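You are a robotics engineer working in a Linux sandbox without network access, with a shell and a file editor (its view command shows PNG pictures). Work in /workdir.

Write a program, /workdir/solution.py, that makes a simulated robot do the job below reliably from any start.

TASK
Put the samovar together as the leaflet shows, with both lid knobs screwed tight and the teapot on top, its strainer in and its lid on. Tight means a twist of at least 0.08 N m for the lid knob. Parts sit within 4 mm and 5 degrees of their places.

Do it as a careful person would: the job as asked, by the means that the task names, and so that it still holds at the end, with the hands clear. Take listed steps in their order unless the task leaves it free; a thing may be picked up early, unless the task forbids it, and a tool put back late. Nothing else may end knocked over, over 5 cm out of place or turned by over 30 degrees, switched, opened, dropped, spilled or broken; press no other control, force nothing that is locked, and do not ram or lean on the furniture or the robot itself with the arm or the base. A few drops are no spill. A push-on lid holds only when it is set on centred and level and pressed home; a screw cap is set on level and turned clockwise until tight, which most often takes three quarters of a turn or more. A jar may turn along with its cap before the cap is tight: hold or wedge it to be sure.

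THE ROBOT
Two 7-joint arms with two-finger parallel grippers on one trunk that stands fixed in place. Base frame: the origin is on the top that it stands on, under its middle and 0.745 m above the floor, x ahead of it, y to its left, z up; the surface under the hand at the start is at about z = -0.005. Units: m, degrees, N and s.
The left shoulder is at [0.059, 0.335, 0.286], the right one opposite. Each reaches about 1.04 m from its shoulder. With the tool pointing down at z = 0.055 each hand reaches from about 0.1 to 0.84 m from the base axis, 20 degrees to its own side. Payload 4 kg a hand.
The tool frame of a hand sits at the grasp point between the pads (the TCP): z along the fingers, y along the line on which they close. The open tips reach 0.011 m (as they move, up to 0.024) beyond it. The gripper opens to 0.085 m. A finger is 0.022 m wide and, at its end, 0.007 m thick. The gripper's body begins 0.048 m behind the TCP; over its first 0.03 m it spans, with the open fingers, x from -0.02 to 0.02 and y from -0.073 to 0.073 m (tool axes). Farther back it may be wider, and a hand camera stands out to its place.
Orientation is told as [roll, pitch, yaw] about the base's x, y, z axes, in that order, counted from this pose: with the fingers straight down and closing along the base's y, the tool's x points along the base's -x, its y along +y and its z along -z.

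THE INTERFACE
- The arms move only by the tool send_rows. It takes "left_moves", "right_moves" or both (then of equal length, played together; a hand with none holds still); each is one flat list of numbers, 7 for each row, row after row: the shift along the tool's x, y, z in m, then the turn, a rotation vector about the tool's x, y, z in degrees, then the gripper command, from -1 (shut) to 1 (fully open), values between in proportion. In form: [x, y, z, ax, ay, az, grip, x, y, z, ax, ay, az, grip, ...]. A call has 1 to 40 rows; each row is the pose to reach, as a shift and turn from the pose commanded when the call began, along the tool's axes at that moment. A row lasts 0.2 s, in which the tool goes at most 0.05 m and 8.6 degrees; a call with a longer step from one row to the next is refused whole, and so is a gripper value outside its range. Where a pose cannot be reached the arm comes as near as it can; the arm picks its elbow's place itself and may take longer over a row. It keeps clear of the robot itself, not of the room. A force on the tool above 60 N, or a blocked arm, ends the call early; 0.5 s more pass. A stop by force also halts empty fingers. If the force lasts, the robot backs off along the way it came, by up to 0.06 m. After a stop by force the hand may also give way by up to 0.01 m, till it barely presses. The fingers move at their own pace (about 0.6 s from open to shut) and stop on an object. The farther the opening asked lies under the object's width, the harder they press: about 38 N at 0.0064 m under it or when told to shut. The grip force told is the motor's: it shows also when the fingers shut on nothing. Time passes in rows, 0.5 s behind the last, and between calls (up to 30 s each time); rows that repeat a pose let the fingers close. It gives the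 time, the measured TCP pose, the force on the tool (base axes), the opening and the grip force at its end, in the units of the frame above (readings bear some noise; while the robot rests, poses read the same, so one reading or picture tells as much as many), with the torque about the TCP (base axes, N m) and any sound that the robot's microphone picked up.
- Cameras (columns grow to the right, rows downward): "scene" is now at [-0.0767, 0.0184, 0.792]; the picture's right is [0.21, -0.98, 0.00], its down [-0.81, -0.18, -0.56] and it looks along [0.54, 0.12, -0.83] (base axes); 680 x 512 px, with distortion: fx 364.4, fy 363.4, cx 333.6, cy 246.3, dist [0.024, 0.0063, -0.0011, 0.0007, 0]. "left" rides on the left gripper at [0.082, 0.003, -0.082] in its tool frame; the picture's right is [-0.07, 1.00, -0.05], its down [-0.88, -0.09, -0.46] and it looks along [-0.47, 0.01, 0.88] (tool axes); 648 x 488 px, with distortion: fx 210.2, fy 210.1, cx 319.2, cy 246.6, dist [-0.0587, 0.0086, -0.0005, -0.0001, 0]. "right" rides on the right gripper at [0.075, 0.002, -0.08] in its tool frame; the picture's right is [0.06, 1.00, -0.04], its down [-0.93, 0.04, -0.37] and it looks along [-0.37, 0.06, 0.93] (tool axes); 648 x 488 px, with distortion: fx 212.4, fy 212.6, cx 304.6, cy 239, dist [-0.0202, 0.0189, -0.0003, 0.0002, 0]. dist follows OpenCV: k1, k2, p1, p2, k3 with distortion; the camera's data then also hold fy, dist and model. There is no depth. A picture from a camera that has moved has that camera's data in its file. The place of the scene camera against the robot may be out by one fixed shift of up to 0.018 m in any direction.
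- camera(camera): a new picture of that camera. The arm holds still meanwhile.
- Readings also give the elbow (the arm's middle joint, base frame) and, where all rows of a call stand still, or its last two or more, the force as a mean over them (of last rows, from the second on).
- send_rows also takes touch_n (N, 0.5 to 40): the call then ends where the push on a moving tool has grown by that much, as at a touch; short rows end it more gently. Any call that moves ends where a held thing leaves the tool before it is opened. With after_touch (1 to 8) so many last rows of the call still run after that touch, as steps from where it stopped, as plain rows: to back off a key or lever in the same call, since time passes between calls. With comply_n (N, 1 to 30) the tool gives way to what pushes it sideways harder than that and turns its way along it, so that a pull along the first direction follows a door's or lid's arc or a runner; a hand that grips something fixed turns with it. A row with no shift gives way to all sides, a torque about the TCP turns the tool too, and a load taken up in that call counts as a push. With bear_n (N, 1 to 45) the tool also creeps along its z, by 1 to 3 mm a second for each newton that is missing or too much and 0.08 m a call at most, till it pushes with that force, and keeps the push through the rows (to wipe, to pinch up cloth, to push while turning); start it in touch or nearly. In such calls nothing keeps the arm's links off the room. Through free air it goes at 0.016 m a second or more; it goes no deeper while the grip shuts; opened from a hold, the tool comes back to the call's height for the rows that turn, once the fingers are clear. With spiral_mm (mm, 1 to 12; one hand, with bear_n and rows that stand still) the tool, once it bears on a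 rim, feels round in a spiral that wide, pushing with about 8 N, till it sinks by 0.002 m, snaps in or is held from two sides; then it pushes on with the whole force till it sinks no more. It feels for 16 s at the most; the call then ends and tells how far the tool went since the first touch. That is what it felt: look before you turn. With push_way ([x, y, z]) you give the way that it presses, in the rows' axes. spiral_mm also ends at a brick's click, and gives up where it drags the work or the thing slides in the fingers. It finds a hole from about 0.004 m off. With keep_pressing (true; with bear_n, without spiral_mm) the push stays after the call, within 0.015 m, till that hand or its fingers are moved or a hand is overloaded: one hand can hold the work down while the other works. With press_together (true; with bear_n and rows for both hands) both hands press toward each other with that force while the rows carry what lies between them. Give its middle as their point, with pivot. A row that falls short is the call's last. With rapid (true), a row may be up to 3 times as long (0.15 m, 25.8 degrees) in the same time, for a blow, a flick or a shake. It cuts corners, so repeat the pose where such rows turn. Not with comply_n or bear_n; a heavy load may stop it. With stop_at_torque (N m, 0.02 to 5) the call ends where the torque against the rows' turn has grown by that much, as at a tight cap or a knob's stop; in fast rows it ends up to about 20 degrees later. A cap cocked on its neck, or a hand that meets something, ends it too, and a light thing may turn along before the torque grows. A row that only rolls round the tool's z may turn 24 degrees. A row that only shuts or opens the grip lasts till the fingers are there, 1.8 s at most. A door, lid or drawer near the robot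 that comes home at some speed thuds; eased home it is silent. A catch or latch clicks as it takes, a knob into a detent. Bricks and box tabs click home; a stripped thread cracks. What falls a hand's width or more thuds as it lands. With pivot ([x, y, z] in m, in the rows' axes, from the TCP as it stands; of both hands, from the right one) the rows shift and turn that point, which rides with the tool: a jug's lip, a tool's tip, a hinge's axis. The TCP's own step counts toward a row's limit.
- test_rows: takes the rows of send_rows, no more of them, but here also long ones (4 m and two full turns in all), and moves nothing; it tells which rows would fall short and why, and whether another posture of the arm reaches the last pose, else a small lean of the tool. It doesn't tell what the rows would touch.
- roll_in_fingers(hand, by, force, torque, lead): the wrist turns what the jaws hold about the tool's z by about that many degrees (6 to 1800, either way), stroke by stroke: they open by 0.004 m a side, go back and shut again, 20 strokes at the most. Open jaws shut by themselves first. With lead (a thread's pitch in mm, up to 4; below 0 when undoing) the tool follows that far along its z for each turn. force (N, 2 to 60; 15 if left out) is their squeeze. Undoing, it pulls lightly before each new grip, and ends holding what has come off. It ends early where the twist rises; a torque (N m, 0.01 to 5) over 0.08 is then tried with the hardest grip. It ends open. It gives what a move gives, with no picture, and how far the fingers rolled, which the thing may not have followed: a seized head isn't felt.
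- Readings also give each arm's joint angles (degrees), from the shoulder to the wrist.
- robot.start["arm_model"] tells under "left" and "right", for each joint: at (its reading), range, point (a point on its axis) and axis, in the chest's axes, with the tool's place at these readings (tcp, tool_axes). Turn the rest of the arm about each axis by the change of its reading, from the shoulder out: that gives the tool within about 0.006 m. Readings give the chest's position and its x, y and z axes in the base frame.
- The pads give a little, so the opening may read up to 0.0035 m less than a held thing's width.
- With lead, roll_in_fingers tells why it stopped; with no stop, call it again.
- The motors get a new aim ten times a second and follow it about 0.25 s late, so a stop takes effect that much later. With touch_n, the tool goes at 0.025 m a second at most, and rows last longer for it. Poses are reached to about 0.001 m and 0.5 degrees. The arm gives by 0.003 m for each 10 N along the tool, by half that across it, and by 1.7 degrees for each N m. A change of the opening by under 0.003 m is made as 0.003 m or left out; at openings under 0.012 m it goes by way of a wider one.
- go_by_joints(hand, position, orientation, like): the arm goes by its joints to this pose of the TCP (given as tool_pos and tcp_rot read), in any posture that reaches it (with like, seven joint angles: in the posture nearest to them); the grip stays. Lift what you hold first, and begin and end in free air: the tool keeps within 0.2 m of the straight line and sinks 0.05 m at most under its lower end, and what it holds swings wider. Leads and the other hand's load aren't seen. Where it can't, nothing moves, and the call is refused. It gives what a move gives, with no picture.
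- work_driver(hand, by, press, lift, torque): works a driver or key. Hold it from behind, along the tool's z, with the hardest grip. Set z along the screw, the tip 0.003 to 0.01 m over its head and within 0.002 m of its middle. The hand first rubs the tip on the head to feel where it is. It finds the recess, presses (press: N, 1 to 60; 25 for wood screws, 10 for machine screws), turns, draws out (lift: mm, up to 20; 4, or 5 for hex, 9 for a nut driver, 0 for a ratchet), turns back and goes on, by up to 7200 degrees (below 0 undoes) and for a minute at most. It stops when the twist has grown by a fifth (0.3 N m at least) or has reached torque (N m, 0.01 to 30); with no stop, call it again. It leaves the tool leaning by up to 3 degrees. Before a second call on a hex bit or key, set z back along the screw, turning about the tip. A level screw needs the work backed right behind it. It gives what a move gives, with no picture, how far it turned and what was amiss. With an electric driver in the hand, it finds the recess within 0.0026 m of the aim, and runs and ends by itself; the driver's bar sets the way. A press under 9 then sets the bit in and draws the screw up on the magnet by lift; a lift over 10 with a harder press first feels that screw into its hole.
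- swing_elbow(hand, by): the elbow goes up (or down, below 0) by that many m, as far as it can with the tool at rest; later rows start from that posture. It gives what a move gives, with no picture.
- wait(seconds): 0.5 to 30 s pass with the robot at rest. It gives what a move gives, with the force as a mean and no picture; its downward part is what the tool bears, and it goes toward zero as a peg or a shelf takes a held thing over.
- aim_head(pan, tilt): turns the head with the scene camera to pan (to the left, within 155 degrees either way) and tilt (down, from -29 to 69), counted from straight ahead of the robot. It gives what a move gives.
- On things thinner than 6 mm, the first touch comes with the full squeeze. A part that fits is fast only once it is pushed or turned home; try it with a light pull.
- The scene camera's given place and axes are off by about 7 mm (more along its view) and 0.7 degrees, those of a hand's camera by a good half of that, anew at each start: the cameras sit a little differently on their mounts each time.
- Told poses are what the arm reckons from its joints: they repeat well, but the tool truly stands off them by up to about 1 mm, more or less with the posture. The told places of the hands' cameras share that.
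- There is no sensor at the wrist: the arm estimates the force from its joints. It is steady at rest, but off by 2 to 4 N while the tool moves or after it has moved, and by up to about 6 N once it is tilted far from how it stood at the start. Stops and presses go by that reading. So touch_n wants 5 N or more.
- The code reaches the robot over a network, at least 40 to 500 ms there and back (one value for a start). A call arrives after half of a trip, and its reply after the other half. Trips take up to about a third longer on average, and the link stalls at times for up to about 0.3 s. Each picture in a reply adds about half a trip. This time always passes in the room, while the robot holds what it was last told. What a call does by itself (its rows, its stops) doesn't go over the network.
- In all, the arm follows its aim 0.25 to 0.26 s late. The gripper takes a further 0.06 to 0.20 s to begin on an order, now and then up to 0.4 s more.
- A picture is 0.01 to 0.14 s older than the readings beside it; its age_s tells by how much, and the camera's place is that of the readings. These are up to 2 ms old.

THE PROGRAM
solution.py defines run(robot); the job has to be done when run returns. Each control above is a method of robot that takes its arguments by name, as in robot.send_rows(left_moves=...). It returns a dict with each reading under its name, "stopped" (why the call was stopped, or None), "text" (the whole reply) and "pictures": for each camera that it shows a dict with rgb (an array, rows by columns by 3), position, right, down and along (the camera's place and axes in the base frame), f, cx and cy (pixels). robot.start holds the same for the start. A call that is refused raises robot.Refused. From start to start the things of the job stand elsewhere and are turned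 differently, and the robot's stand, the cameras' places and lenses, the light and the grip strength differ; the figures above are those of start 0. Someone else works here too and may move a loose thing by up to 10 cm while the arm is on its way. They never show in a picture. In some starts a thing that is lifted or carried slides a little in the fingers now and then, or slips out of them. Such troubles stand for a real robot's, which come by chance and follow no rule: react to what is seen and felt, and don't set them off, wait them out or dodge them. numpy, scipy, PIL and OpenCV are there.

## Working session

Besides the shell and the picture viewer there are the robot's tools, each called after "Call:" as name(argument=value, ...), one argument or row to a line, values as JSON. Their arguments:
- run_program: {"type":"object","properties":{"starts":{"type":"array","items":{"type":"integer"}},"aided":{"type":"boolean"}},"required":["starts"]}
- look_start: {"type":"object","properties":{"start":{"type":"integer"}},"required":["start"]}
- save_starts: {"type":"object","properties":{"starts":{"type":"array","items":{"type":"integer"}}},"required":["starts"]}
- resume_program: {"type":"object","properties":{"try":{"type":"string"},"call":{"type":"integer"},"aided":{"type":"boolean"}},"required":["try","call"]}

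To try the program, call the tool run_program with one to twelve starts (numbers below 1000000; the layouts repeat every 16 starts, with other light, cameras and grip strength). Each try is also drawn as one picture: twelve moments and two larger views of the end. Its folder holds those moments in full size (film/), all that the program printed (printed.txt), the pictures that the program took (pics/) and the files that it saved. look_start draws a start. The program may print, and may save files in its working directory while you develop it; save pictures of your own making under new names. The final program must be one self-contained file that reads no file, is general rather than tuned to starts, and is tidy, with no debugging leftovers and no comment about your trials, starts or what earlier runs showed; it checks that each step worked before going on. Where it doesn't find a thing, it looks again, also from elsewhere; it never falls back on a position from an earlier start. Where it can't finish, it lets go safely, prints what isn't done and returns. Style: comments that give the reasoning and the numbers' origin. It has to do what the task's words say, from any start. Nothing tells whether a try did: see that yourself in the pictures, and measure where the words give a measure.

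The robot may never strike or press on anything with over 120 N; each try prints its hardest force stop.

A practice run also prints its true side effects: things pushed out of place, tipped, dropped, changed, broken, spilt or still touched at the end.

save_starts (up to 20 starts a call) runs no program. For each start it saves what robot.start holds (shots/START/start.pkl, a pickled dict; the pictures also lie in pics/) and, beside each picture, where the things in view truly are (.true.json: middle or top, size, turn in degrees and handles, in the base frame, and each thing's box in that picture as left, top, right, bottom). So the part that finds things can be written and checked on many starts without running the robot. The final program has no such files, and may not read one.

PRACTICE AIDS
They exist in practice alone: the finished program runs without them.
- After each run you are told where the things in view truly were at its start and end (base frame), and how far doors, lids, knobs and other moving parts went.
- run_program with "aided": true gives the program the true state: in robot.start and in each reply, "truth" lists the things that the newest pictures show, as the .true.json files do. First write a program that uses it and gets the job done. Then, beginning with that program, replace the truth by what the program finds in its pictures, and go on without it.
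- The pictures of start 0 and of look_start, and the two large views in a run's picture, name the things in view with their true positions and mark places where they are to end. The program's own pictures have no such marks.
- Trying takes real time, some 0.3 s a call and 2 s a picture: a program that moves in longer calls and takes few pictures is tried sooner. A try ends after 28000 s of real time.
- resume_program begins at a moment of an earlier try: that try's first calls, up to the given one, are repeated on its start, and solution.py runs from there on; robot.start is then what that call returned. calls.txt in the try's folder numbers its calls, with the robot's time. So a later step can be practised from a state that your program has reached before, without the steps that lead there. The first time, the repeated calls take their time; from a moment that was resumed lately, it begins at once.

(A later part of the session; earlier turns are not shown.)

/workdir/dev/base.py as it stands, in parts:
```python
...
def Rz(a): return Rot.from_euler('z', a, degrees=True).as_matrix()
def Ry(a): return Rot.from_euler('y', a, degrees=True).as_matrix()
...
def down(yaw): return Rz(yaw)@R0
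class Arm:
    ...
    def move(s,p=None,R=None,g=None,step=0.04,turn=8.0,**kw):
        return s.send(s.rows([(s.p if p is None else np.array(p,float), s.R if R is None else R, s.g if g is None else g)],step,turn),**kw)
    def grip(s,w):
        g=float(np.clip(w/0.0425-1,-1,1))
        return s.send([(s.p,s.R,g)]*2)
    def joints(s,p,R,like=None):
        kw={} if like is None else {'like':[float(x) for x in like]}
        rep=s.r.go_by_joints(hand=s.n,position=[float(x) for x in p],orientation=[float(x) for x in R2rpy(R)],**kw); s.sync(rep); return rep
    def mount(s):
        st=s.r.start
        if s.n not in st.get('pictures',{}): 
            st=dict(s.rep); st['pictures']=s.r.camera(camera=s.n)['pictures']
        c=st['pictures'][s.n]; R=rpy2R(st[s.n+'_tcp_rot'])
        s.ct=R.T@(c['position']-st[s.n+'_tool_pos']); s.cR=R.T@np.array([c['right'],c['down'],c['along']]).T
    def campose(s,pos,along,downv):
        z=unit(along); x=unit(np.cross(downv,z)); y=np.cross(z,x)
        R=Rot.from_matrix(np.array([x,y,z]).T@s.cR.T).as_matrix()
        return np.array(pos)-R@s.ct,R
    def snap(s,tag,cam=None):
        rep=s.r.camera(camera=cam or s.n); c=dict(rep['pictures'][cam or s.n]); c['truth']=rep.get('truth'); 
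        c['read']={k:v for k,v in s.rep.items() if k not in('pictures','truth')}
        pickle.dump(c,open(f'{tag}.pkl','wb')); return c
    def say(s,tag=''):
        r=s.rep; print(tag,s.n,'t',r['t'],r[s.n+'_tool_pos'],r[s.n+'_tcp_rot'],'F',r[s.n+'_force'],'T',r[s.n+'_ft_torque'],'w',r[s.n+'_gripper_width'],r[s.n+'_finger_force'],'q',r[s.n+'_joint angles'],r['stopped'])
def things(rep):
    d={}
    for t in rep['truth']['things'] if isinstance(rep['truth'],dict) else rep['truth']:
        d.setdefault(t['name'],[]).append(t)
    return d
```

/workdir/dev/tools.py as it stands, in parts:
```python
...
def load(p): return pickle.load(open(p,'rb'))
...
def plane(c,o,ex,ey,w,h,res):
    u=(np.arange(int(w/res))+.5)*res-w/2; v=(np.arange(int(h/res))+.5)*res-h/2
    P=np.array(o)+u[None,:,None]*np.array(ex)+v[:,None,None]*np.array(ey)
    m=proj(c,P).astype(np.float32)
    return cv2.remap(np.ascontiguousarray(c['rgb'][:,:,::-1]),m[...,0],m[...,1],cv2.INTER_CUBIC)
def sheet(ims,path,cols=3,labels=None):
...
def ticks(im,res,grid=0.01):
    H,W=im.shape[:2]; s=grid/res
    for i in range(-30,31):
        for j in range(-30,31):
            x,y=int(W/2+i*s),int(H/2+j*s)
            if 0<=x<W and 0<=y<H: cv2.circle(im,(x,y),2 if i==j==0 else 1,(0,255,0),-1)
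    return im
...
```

```bash
cd /workdir && cat >> dev/base.py <<'EOF'
def posture(name,p,R):
    S=np.array([0.06,0.33 if name=='left' else -0.33,0.2857])
    W=p-0.3095*R[:,2]-S; d=np.linalg.norm(W); a,b=0.4208,0.3144
    if d>0.73 or d<0.25: return None
    t1=np.degrees(np.arctan2(W[1],W[0])); t4=np.degrees(np.arccos((d*d-a*a-b*b)/(2*a*b)))
    t2=np.degrees(np.arctan2(np.hypot(W[0],W[1]),W[2])-np.arccos((a*a+d*d-b*b)/(2*a*d)))
    M=(Rz(t1)@Ry(t2+t4)).T@R@Rz(180)
    t5,t6,t7=Rot.from_matrix(M).as_euler('ZYZ',degrees=True)
    return np.array([t1,t2,0,t4,t5,t6,t7])*([-1,1,1,1,1,1,1] if name=='left' else [1,1,-1,1,-1,1,-1])
def good(q): return q is not None and 15<q[5]<113 and abs(q[4])<120 and abs(q[6])<165 and q[3]<142
def jgo(A,p,R):
    q=posture(A.n,np.array(p),R); return A.joints(p,R,q)
def viewpose(A,tgt,az,el,d,flip=False):
    v=Rz(az)@np.array([np.cos(np.radians(el)),0,np.sin(np.radians(el))])
    dn=Rz(az)@np.array([np.sin(np.radians(el)),0,-np.cos(np.radians(el))])
    return A.campose(np.array(tgt)+v*d,-v,-dn if flip else dn)
EOF
cat > dev/e3.py <<'EOF'
def run(robot):
    T=things(robot.start)
    L=Arm(robot,'left'); R=Arm(robot,'right'); L.mount(); R.mount()
    jgo(R,[0.35,-0.45,0.42],down(-90)); R.say()
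    b=T['blue board'][0]; byaw=b['yaw']; bc=np.array(b['centre']); bc[2]=b['foot_top_z'][1]
    B=lambda x,y,z: bc+Rz(byaw)@[x,y,z]
    def do(tag,p,Rr,via=0.32):
        q=posture('left',p,Rr)
        print(tag,p,q)
        if not good(q): print('skip',tag); return
        if via:
            L.move([L.p[0],L.p[1],via]); t=L.rep['t']
            try: jgo(L,[p[0],p[1],via],Rr)
            except Exception as e: print(e); return
            print('dt',L.rep['t']-t,L.p-[p[0],p[1],via])
        L.move(p,Rr); L.say(tag); L.snap(tag)
    f=byaw-90
    do('body_top',*viewpose(L,B(0,0.06,0.16),f+90,90,0.24))
    do('cock_top',*viewpose(L,B(0,-0.06,0.10),f+90,90,0.19))
    do('cock_top2',*viewpose(L,B(0,-0.06,0.10),f+90,65,0.15),via=0)
    do('cock_side',*viewpose(L,B(0,-0.06,0.10),f+90,40,0.2),via=0)
    do('cock_side2',*viewpose(L,B(0,-0.06,0.10),f+90,30,0.26),via=0)
    do('body_front',*viewpose(L,B(0,0.06,0.10),f,35,0.33,True))
    c=np.array(T['samovar crown'][0]['centre'])
    do('crown_top',*viewpose(L,c,f+40,90,0.2))
    do('crown_obl',*viewpose(L,c,f+40,55,0.17),via=0)
    c=np.array(T['tea strainer'][0]['centre'])
    do('str_top',*viewpose(L,c,f+40,90,0.18))
    do('str_obl',*viewpose(L,c,f+40,55,0.15),via=0)
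    t=T['dotted teapot'][0]; c=np.array(t['centre'])
    do('pot_top',*viewpose(L,c,f+40,90,0.22))
    az=(t['yaw']+90)%180
    do('pot_side',*viewpose(L,c,az,30,0.25,True))
    do('pot_side2',*viewpose(L,c,az,14,0.25,True),via=0)
    L.move([L.p[0],L.p[1],0.33])
    # the other gripper from the front and the side
    jgo(R,[0.42,-0.1,0.27],down(-90))
    do('grip_front',*viewpose(L,[0.42,-0.1,0.31],90,8,0.33,True),via=0.33)
    R.grip(0.04); L.snap('grip_front40'); R.say()
    R.grip(0.0); L.snap('grip_front0'); R.say()
    R.move(R=down(-180)); L.snap('grip_side0'); R.say()
    for d in [0.0003,0.0003,0.0003,0.0003,-0.0003,-0.0003,-0.0003,-0.0003,0.001,0.001,-0.001,-0.001,0.005,-0.005]:
        R.move(R.p+[d,0,0]); print(R.p, R.rep['right_tool_pos'], R.rep['right_tcp_rot'], R.rep['right_force'],R.rep['t'])
    c=np.array(T['samovar lid'][0]['centre']); R.grip(0.085)
    for tag,el,d in [('lid_top',90,0.2),('lid_obl',50,0.2)]:
        p,Rr=viewpose(R,c,-130,el,d); R.move([p[0],p[1],0.3],Rr); R.move(p,Rr); R.say(tag); R.snap(tag)
        break
EOF
cat dev/base.py dev/e3.py > solution.py
```

```text
(no output)
```

Call:
run_program(
  starts=[12],
  aided=true,
)

```text
start 12: the program ran to its end; ended at 106 s after 57 calls; force stops 0; side effects: none; picture: runs/006_start12/film.png
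truly, at the start (base frame, m): tap handle middle [0.411, 0.274, 0.041], turned -112.0 degrees; samovar lid middle [0.572, -0.154, 0.027], turned 114.0 degrees; samovar crown middle [0.319, 0.223, 0.034], turned -81.0 degrees; dotted teapot middle [0.193, 0.08, 0.045], turned 155.0 degrees; tea strainer middle [0.307, 0.351, 0.028], turned -7.0 degrees; teapot lid middle [0.728, -0.057, 0.023], turned 72.0 degrees; lid knob middle [0.54, 0.105, 0.021], turned 149.0 degrees; lid knob middle [0.744, -0.243, 0.012], turned 91.0 degrees; samovar body middle [0.42, 0.008, 0.089], turned 137.0 degrees; blue board middle [0.436, 0.026, 0.004], turned 137.0 degrees; wooden block middle [0.432, 0.174, 0.019], turned -133.0 degrees
truly, at the end (base frame, m): tap handle middle [0.411, 0.274, 0.041], turned -112.0 degrees; samovar lid middle [0.572, -0.154, 0.027], turned 114.0 degrees; samovar crown middle [0.319, 0.223, 0.034], turned -81.0 degrees; dotted teapot middle [0.193, 0.08, 0.045], turned 155.0 degrees; tea strainer middle [0.281, 0.302, 0.028], turned -6.0 degrees; teapot lid middle [0.728, -0.057, 0.023], turned 72.0 degrees; lid knob middle [0.54, 0.105, 0.021], turned 149.0 degrees; lid knob middle [0.744, -0.243, 0.012], turned 91.0 degrees; samovar body middle [0.42, 0.008, 0.089], turned 137.0 degrees; samovar leaflet middle [0.399, -0.378, 0.132], turned 126.0 degrees; blue board middle [0.436, 0.026, 0.004], turned 137.0 degrees; wooden block middle [0.432, 0.174, 0.019], turned -133.0 degrees
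34 -41.735   58.4224  -7.5216]
pot_side2 left t 65.0 [0.2365, 0.1982, 0.1217] [0.7, -51.5, -118.8] F [2.5, -0.4, -0.2] T [-0.02, 0.25, -0.38] w 0.0853 0.1 q [-18.5, 36.5, -3.1, 134.1, -40.4, 57.1, -9.0] None
grip_front [0.4111 0.1127 0.3839] [ -6.8542  12.0124   0.     105.9268 -57.0872  82.5512 -60.5917]
dt 2.5 [ 0.0003  0.0004 -0.0005]
grip_front left t 76.5 [0.4112, 0.1128, 0.3849] [1.7, -57.5, -94.1] F [2.3, 0.2, -1.3] T [-0.25, 0.23, -0.23] w 0.0853 0.1 q [-7.8, 11.8, -0.9, 106.2, -57.1, 82.2, -60.7] None
 right t 78.6 [0.4202, -0.1001, 0.2701] [0.0, -0.2, -90.1] F [0.2, -3.2, 1.4] T [0.38, -0.08, 0.07] w 0.0403 0.1 q [30.5, 18.4, -2.8, 91.3, 1.1, 70.4, 56.5] None
 right t 80.6 [0.4202, -0.1001, 0.2701] [0.0, -0.2, -90.1] F [0.2, -3.2, 1.3] T [0.37, -0.07, 0.07] w 0.0 27.1 q [30.5, 18.4, -2.8, 91.3, 1.1, 70.4, 56.5] None
 right t 84.2 [0.4198, -0.0997, 0.2703] [-0.2, 0.2, -179.9] F [1.2, -2.2, -0.2] T [0.26, 0.27, 0.0] w 0.0 26.8 q [43.3, 18.0, 14.8, 92.1, -4.9, 70.2, -27.4] None
[ 0.4203 -0.0999  0.2703] [0.4198, -0.0996, 0.2703] [-0.2, 0.2, -179.9] [1.8, -1.7, 0.1] 85.7
[ 0.4206 -0.0999  0.2703] [0.4198, -0.0996, 0.2703] [-0.2, 0.2, -179.9] [1.7, -1.8, 0.0] 86.7
[ 0.4209 -0.0999  0.2703] [0.4208, -0.0993, 0.27] [-0.2, 0.2, -179.9] [-0.3, -1.4, -0.3] 87.6
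[ 0.4212 -0.0999  0.2703] [0.4208, -0.0993, 0.2701] [-0.2, 0.2, -179.9] [-0.2, -1.4, -0.2] 88.5
[ 0.4209 -0.0999  0.2703] [0.4208, -0.0994, 0.2701] [-0.2, 0.2, -179.9] [-0.1, -1.5, -0.3] 89.6
[ 0.4206 -0.0999  0.2703] [0.4208, -0.0994, 0.2701] [-0.2, 0.2, -179.9] [-0.2, -1.4, -0.2] 90.5
[ 0.4203 -0.0999  0.2703] [0.4201, -0.0998, 0.2702] [-0.2, 0.2, -179.9] [0.2, -2.8, 0.5] 91.5
[ 0.42   -0.0999  0.2703] [0.4205, -0.0998, 0.27] [-0.2, 0.2, -179.9] [-0.2, -2.6, 0.3] 92.5
[ 0.421  -0.0999  0.2703] [0.4205, -0.0998, 0.2701] [-0.2, 0.2, -179.9] [-0.2, -2.6, 0.3] 93.5
[ 0.422  -0.0999  0.2703] [0.4221, -0.1004, 0.2701] [-0.2, 0.2, -179.9] [-1.1, -1.2, -1.7] 94.4
[ 0.421  -0.0999  0.2703] [0.4206, -0.0994, 0.2699] [-0.2, 0.2, -179.9] [1.0, -0.4, -1.6] 95.4
[ 0.42   -0.0999  0.2703] [0.4198, -0.0995, 0.2699] [-0.2, 0.2, -179.9] [0.6, 1.2, -0.5] 96.5
[ 0.425  -0.0999  0.2703] [0.4247, -0.1, 0.2706] [-0.2, 0.1, -179.9] [-1.2, -1.1, -1.9] 97.5
[ 0.42   -0.0999  0.2703] [0.4197, -0.1002, 0.2698] [-0.2, 0.2, -179.9] [-0.2, -1.4, -0.5] 98.5
lid_top right t 105.2 [0.5474, -0.1803, 0.118] [1.6, 27.3, -129.6] F [0.4, -2.9, -0.9] T [0.44, 0.16, 0.26] w 0.0853 0.0 q [-5.9, 31.7, -17.2, 114.1, -30.4, 16.1, 70.7] None
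```

```bash
cd /workdir; head -50 runs/005_start12/printed.txt | cut -c1-220; ls runs/005_start12
```

```text
head: cannot open 'runs/005_start12/printed.txt' for reading: No such file or directory
ls: cannot access 'runs/005_start12': No such file or directory
```

```bash
cd /workdir/dev && grep -E "skip|dt" ../runs/006_start12/printed.txt | tr '\n' ';'; python3 -c "
from tools import *
import os
A='../runs/006_start12/'
fs=sorted(glob.glob(A+'*.pkl'),key=lambda f:load(f)['read']['t'])
for f in fs:
    c=load(f); print(os.path.basename(f),c['read']['t'],c['read']['left_tool_pos'],[t['centre'] for t in c['truth'] if 'strainer' in t['name']])
names=['body_top','cock_top','cock_top2','cock_side','cock_side2','body_front','crown_obl','str_obl','pot_top','pot_side2','lid_top','crown_top']
names=[n for n in names if os.path.exists(A+n+'.pkl')]
sheet([load(A+n+'.pkl')['rgb'][:400,:,::-1] for n in names],'../tmp/a.png',3,names)
"
```

```text
dt 8.1 [-0.0001 -0.0001 -0.0002];dt 2.299999999999999 [ 0.0002 -0.0003 -0.0007];skip cock_top2;skip cock_side;skip cock_side2;dt 5.0 [-0.0002  0.0001 -0.0006];dt 9.599999999999998 [-0.0006  0.0002 -0.0003];skip crown_obl;dt 2.0999999999999943 [0.0011 0.0004 0.0004];skip str_obl;skip pot_top;dt 10.5 [0.001  0.0001 0.0003];dt 2.5 [ 0.0003  0.0004 -0.0005];body_top.pkl 14.2 [0.3692, 0.0183, 0.2998] [[0.307, 0.351, 0.028]]
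cock_top.pkl 19.5 [0.4513, 0.1063, 0.1904] [[0.307, 0.351, 0.028]]
body_front.pkl 27.7 [0.4942, 0.1023, 0.2715] [[0.307, 0.351, 0.028]]
crown_top.pkl 41.5 [0.3319, 0.2655, 0.1253] [[0.307, 0.351, 0.028]]
str_top.pkl 47.9 [0.3168, 0.3933, 0.0985] [[0.281, 0.302, 0.028]]
pot_side.pkl 62.7 [0.2262, 0.1752, 0.1527] [[0.281, 0.302, 0.028]]
pot_side2.pkl 65.0 [0.2365, 0.1982, 0.1217] [[0.281, 0.302, 0.028]]
grip_front0.pkl 76.5 [0.4112, 0.1128, 0.3849] [[0.281, 0.302, 0.028]]
grip_front.pkl 76.5 [0.4112, 0.1128, 0.3849] [[0.281, 0.302, 0.028]]
grip_front40.pkl 76.5 [0.4112, 0.1128, 0.3849] [[0.281, 0.302, 0.028]]
grip_side0.pkl 76.5 [0.4112, 0.1128, 0.3849] [[0.281, 0.302, 0.028]]
lid_top.pkl 105.2 [0.4109, 0.1122, 0.3841] [[0.281, 0.302, 0.028]]
```

View /workdir/tmp/a.png

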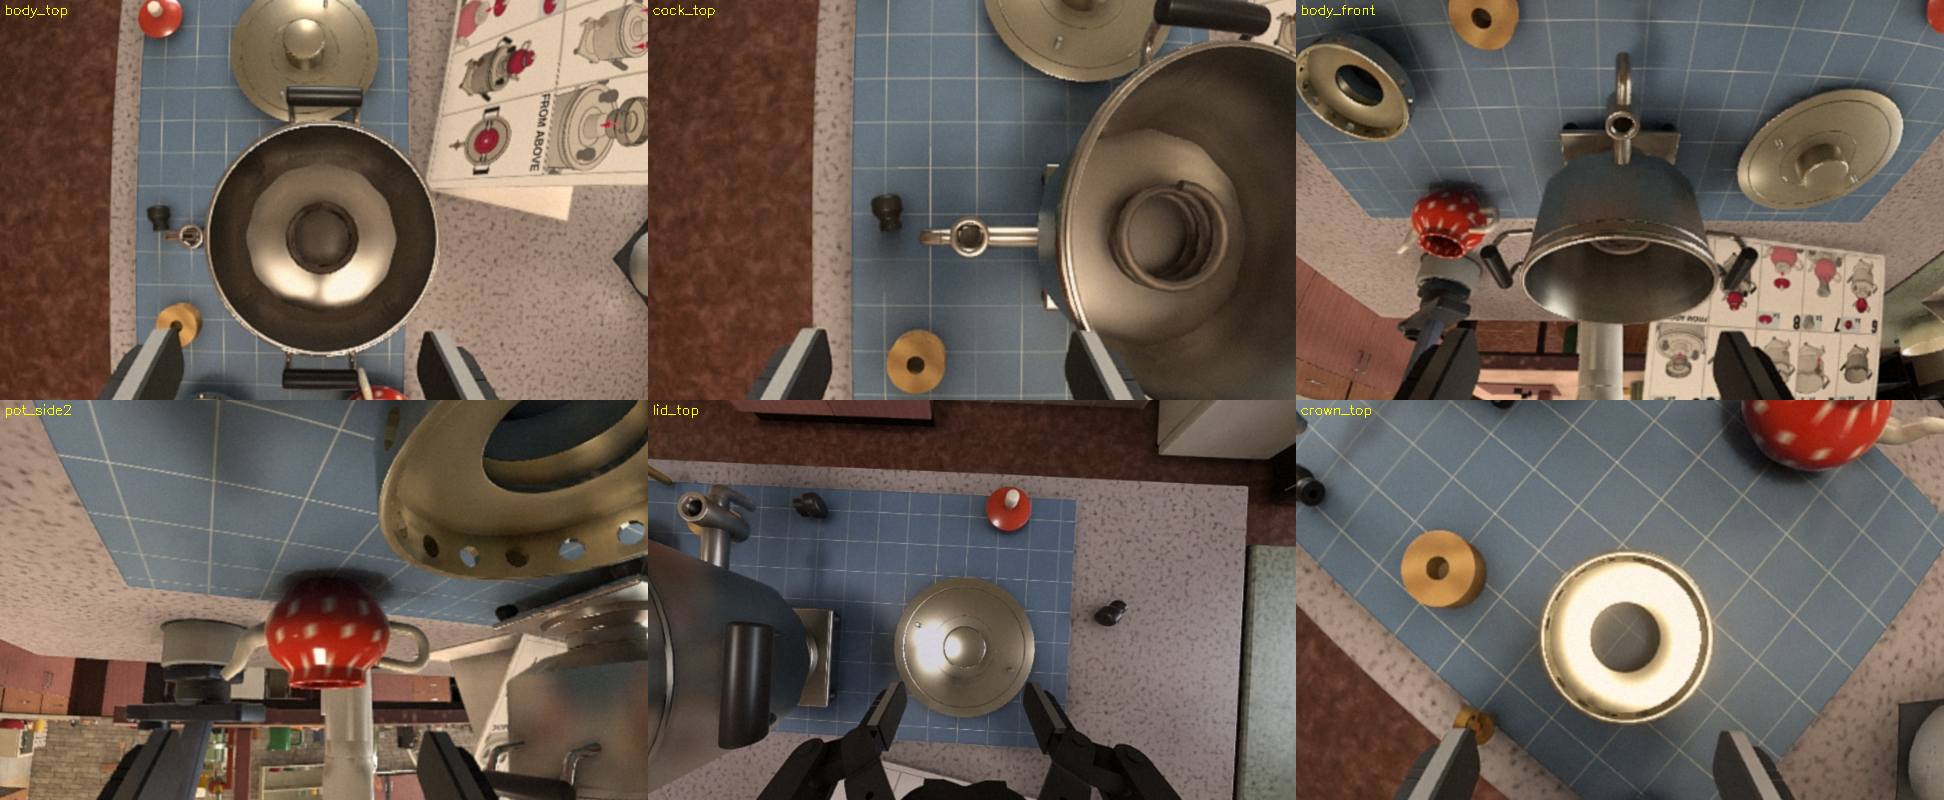

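```bash
cd /workdir/dev && python3 -c "
from tools import *
A='../runs/006_start12/'
bc=np.array([0.436,0.026,0.009]); Rb=Rz(137); B=lambda x,y,z: bc+Rb@[x,y,z]
ld=lambda n: load(A+n+'.pkl')
def top(n,c,w,yaw=137): return ticks(plane(ld(n),c,Rz(yaw)@[1,0,0],Rz(yaw)@[0,-1,0],w,w,w/600),w/600)
def vert(n,c,w,yaw): return ticks(plane(ld(n),c,Rz(yaw)@[1,0,0],[0,0,-1],w,w,w/600),w/600)
ims=[top('cock_top',B(0,-0.06,0.095),0.08),top('body_front',B(0,-0.06,0.095),0.08),vert('pot_side2',[0.193,0.08,0.049],0.17,155),top('lid_top',[0.572,-0.154,0.022],0.19,114),
vert('grip_front',[0.42,-0.1,0.32],0.18,0),vert('grip_front40',[0.42,-0.1,0.32],0.18,0),vert('grip_front0',[0.42,-0.1,0.32],0.18,0),vert('grip_side0',[0.42,-0.1,0.35],0.26,0),top('body_top',B(0,0.06,0.15),0.26)]
sheet(ims,'../tmp/a.png',3)
"
```

```text
(no output)
```

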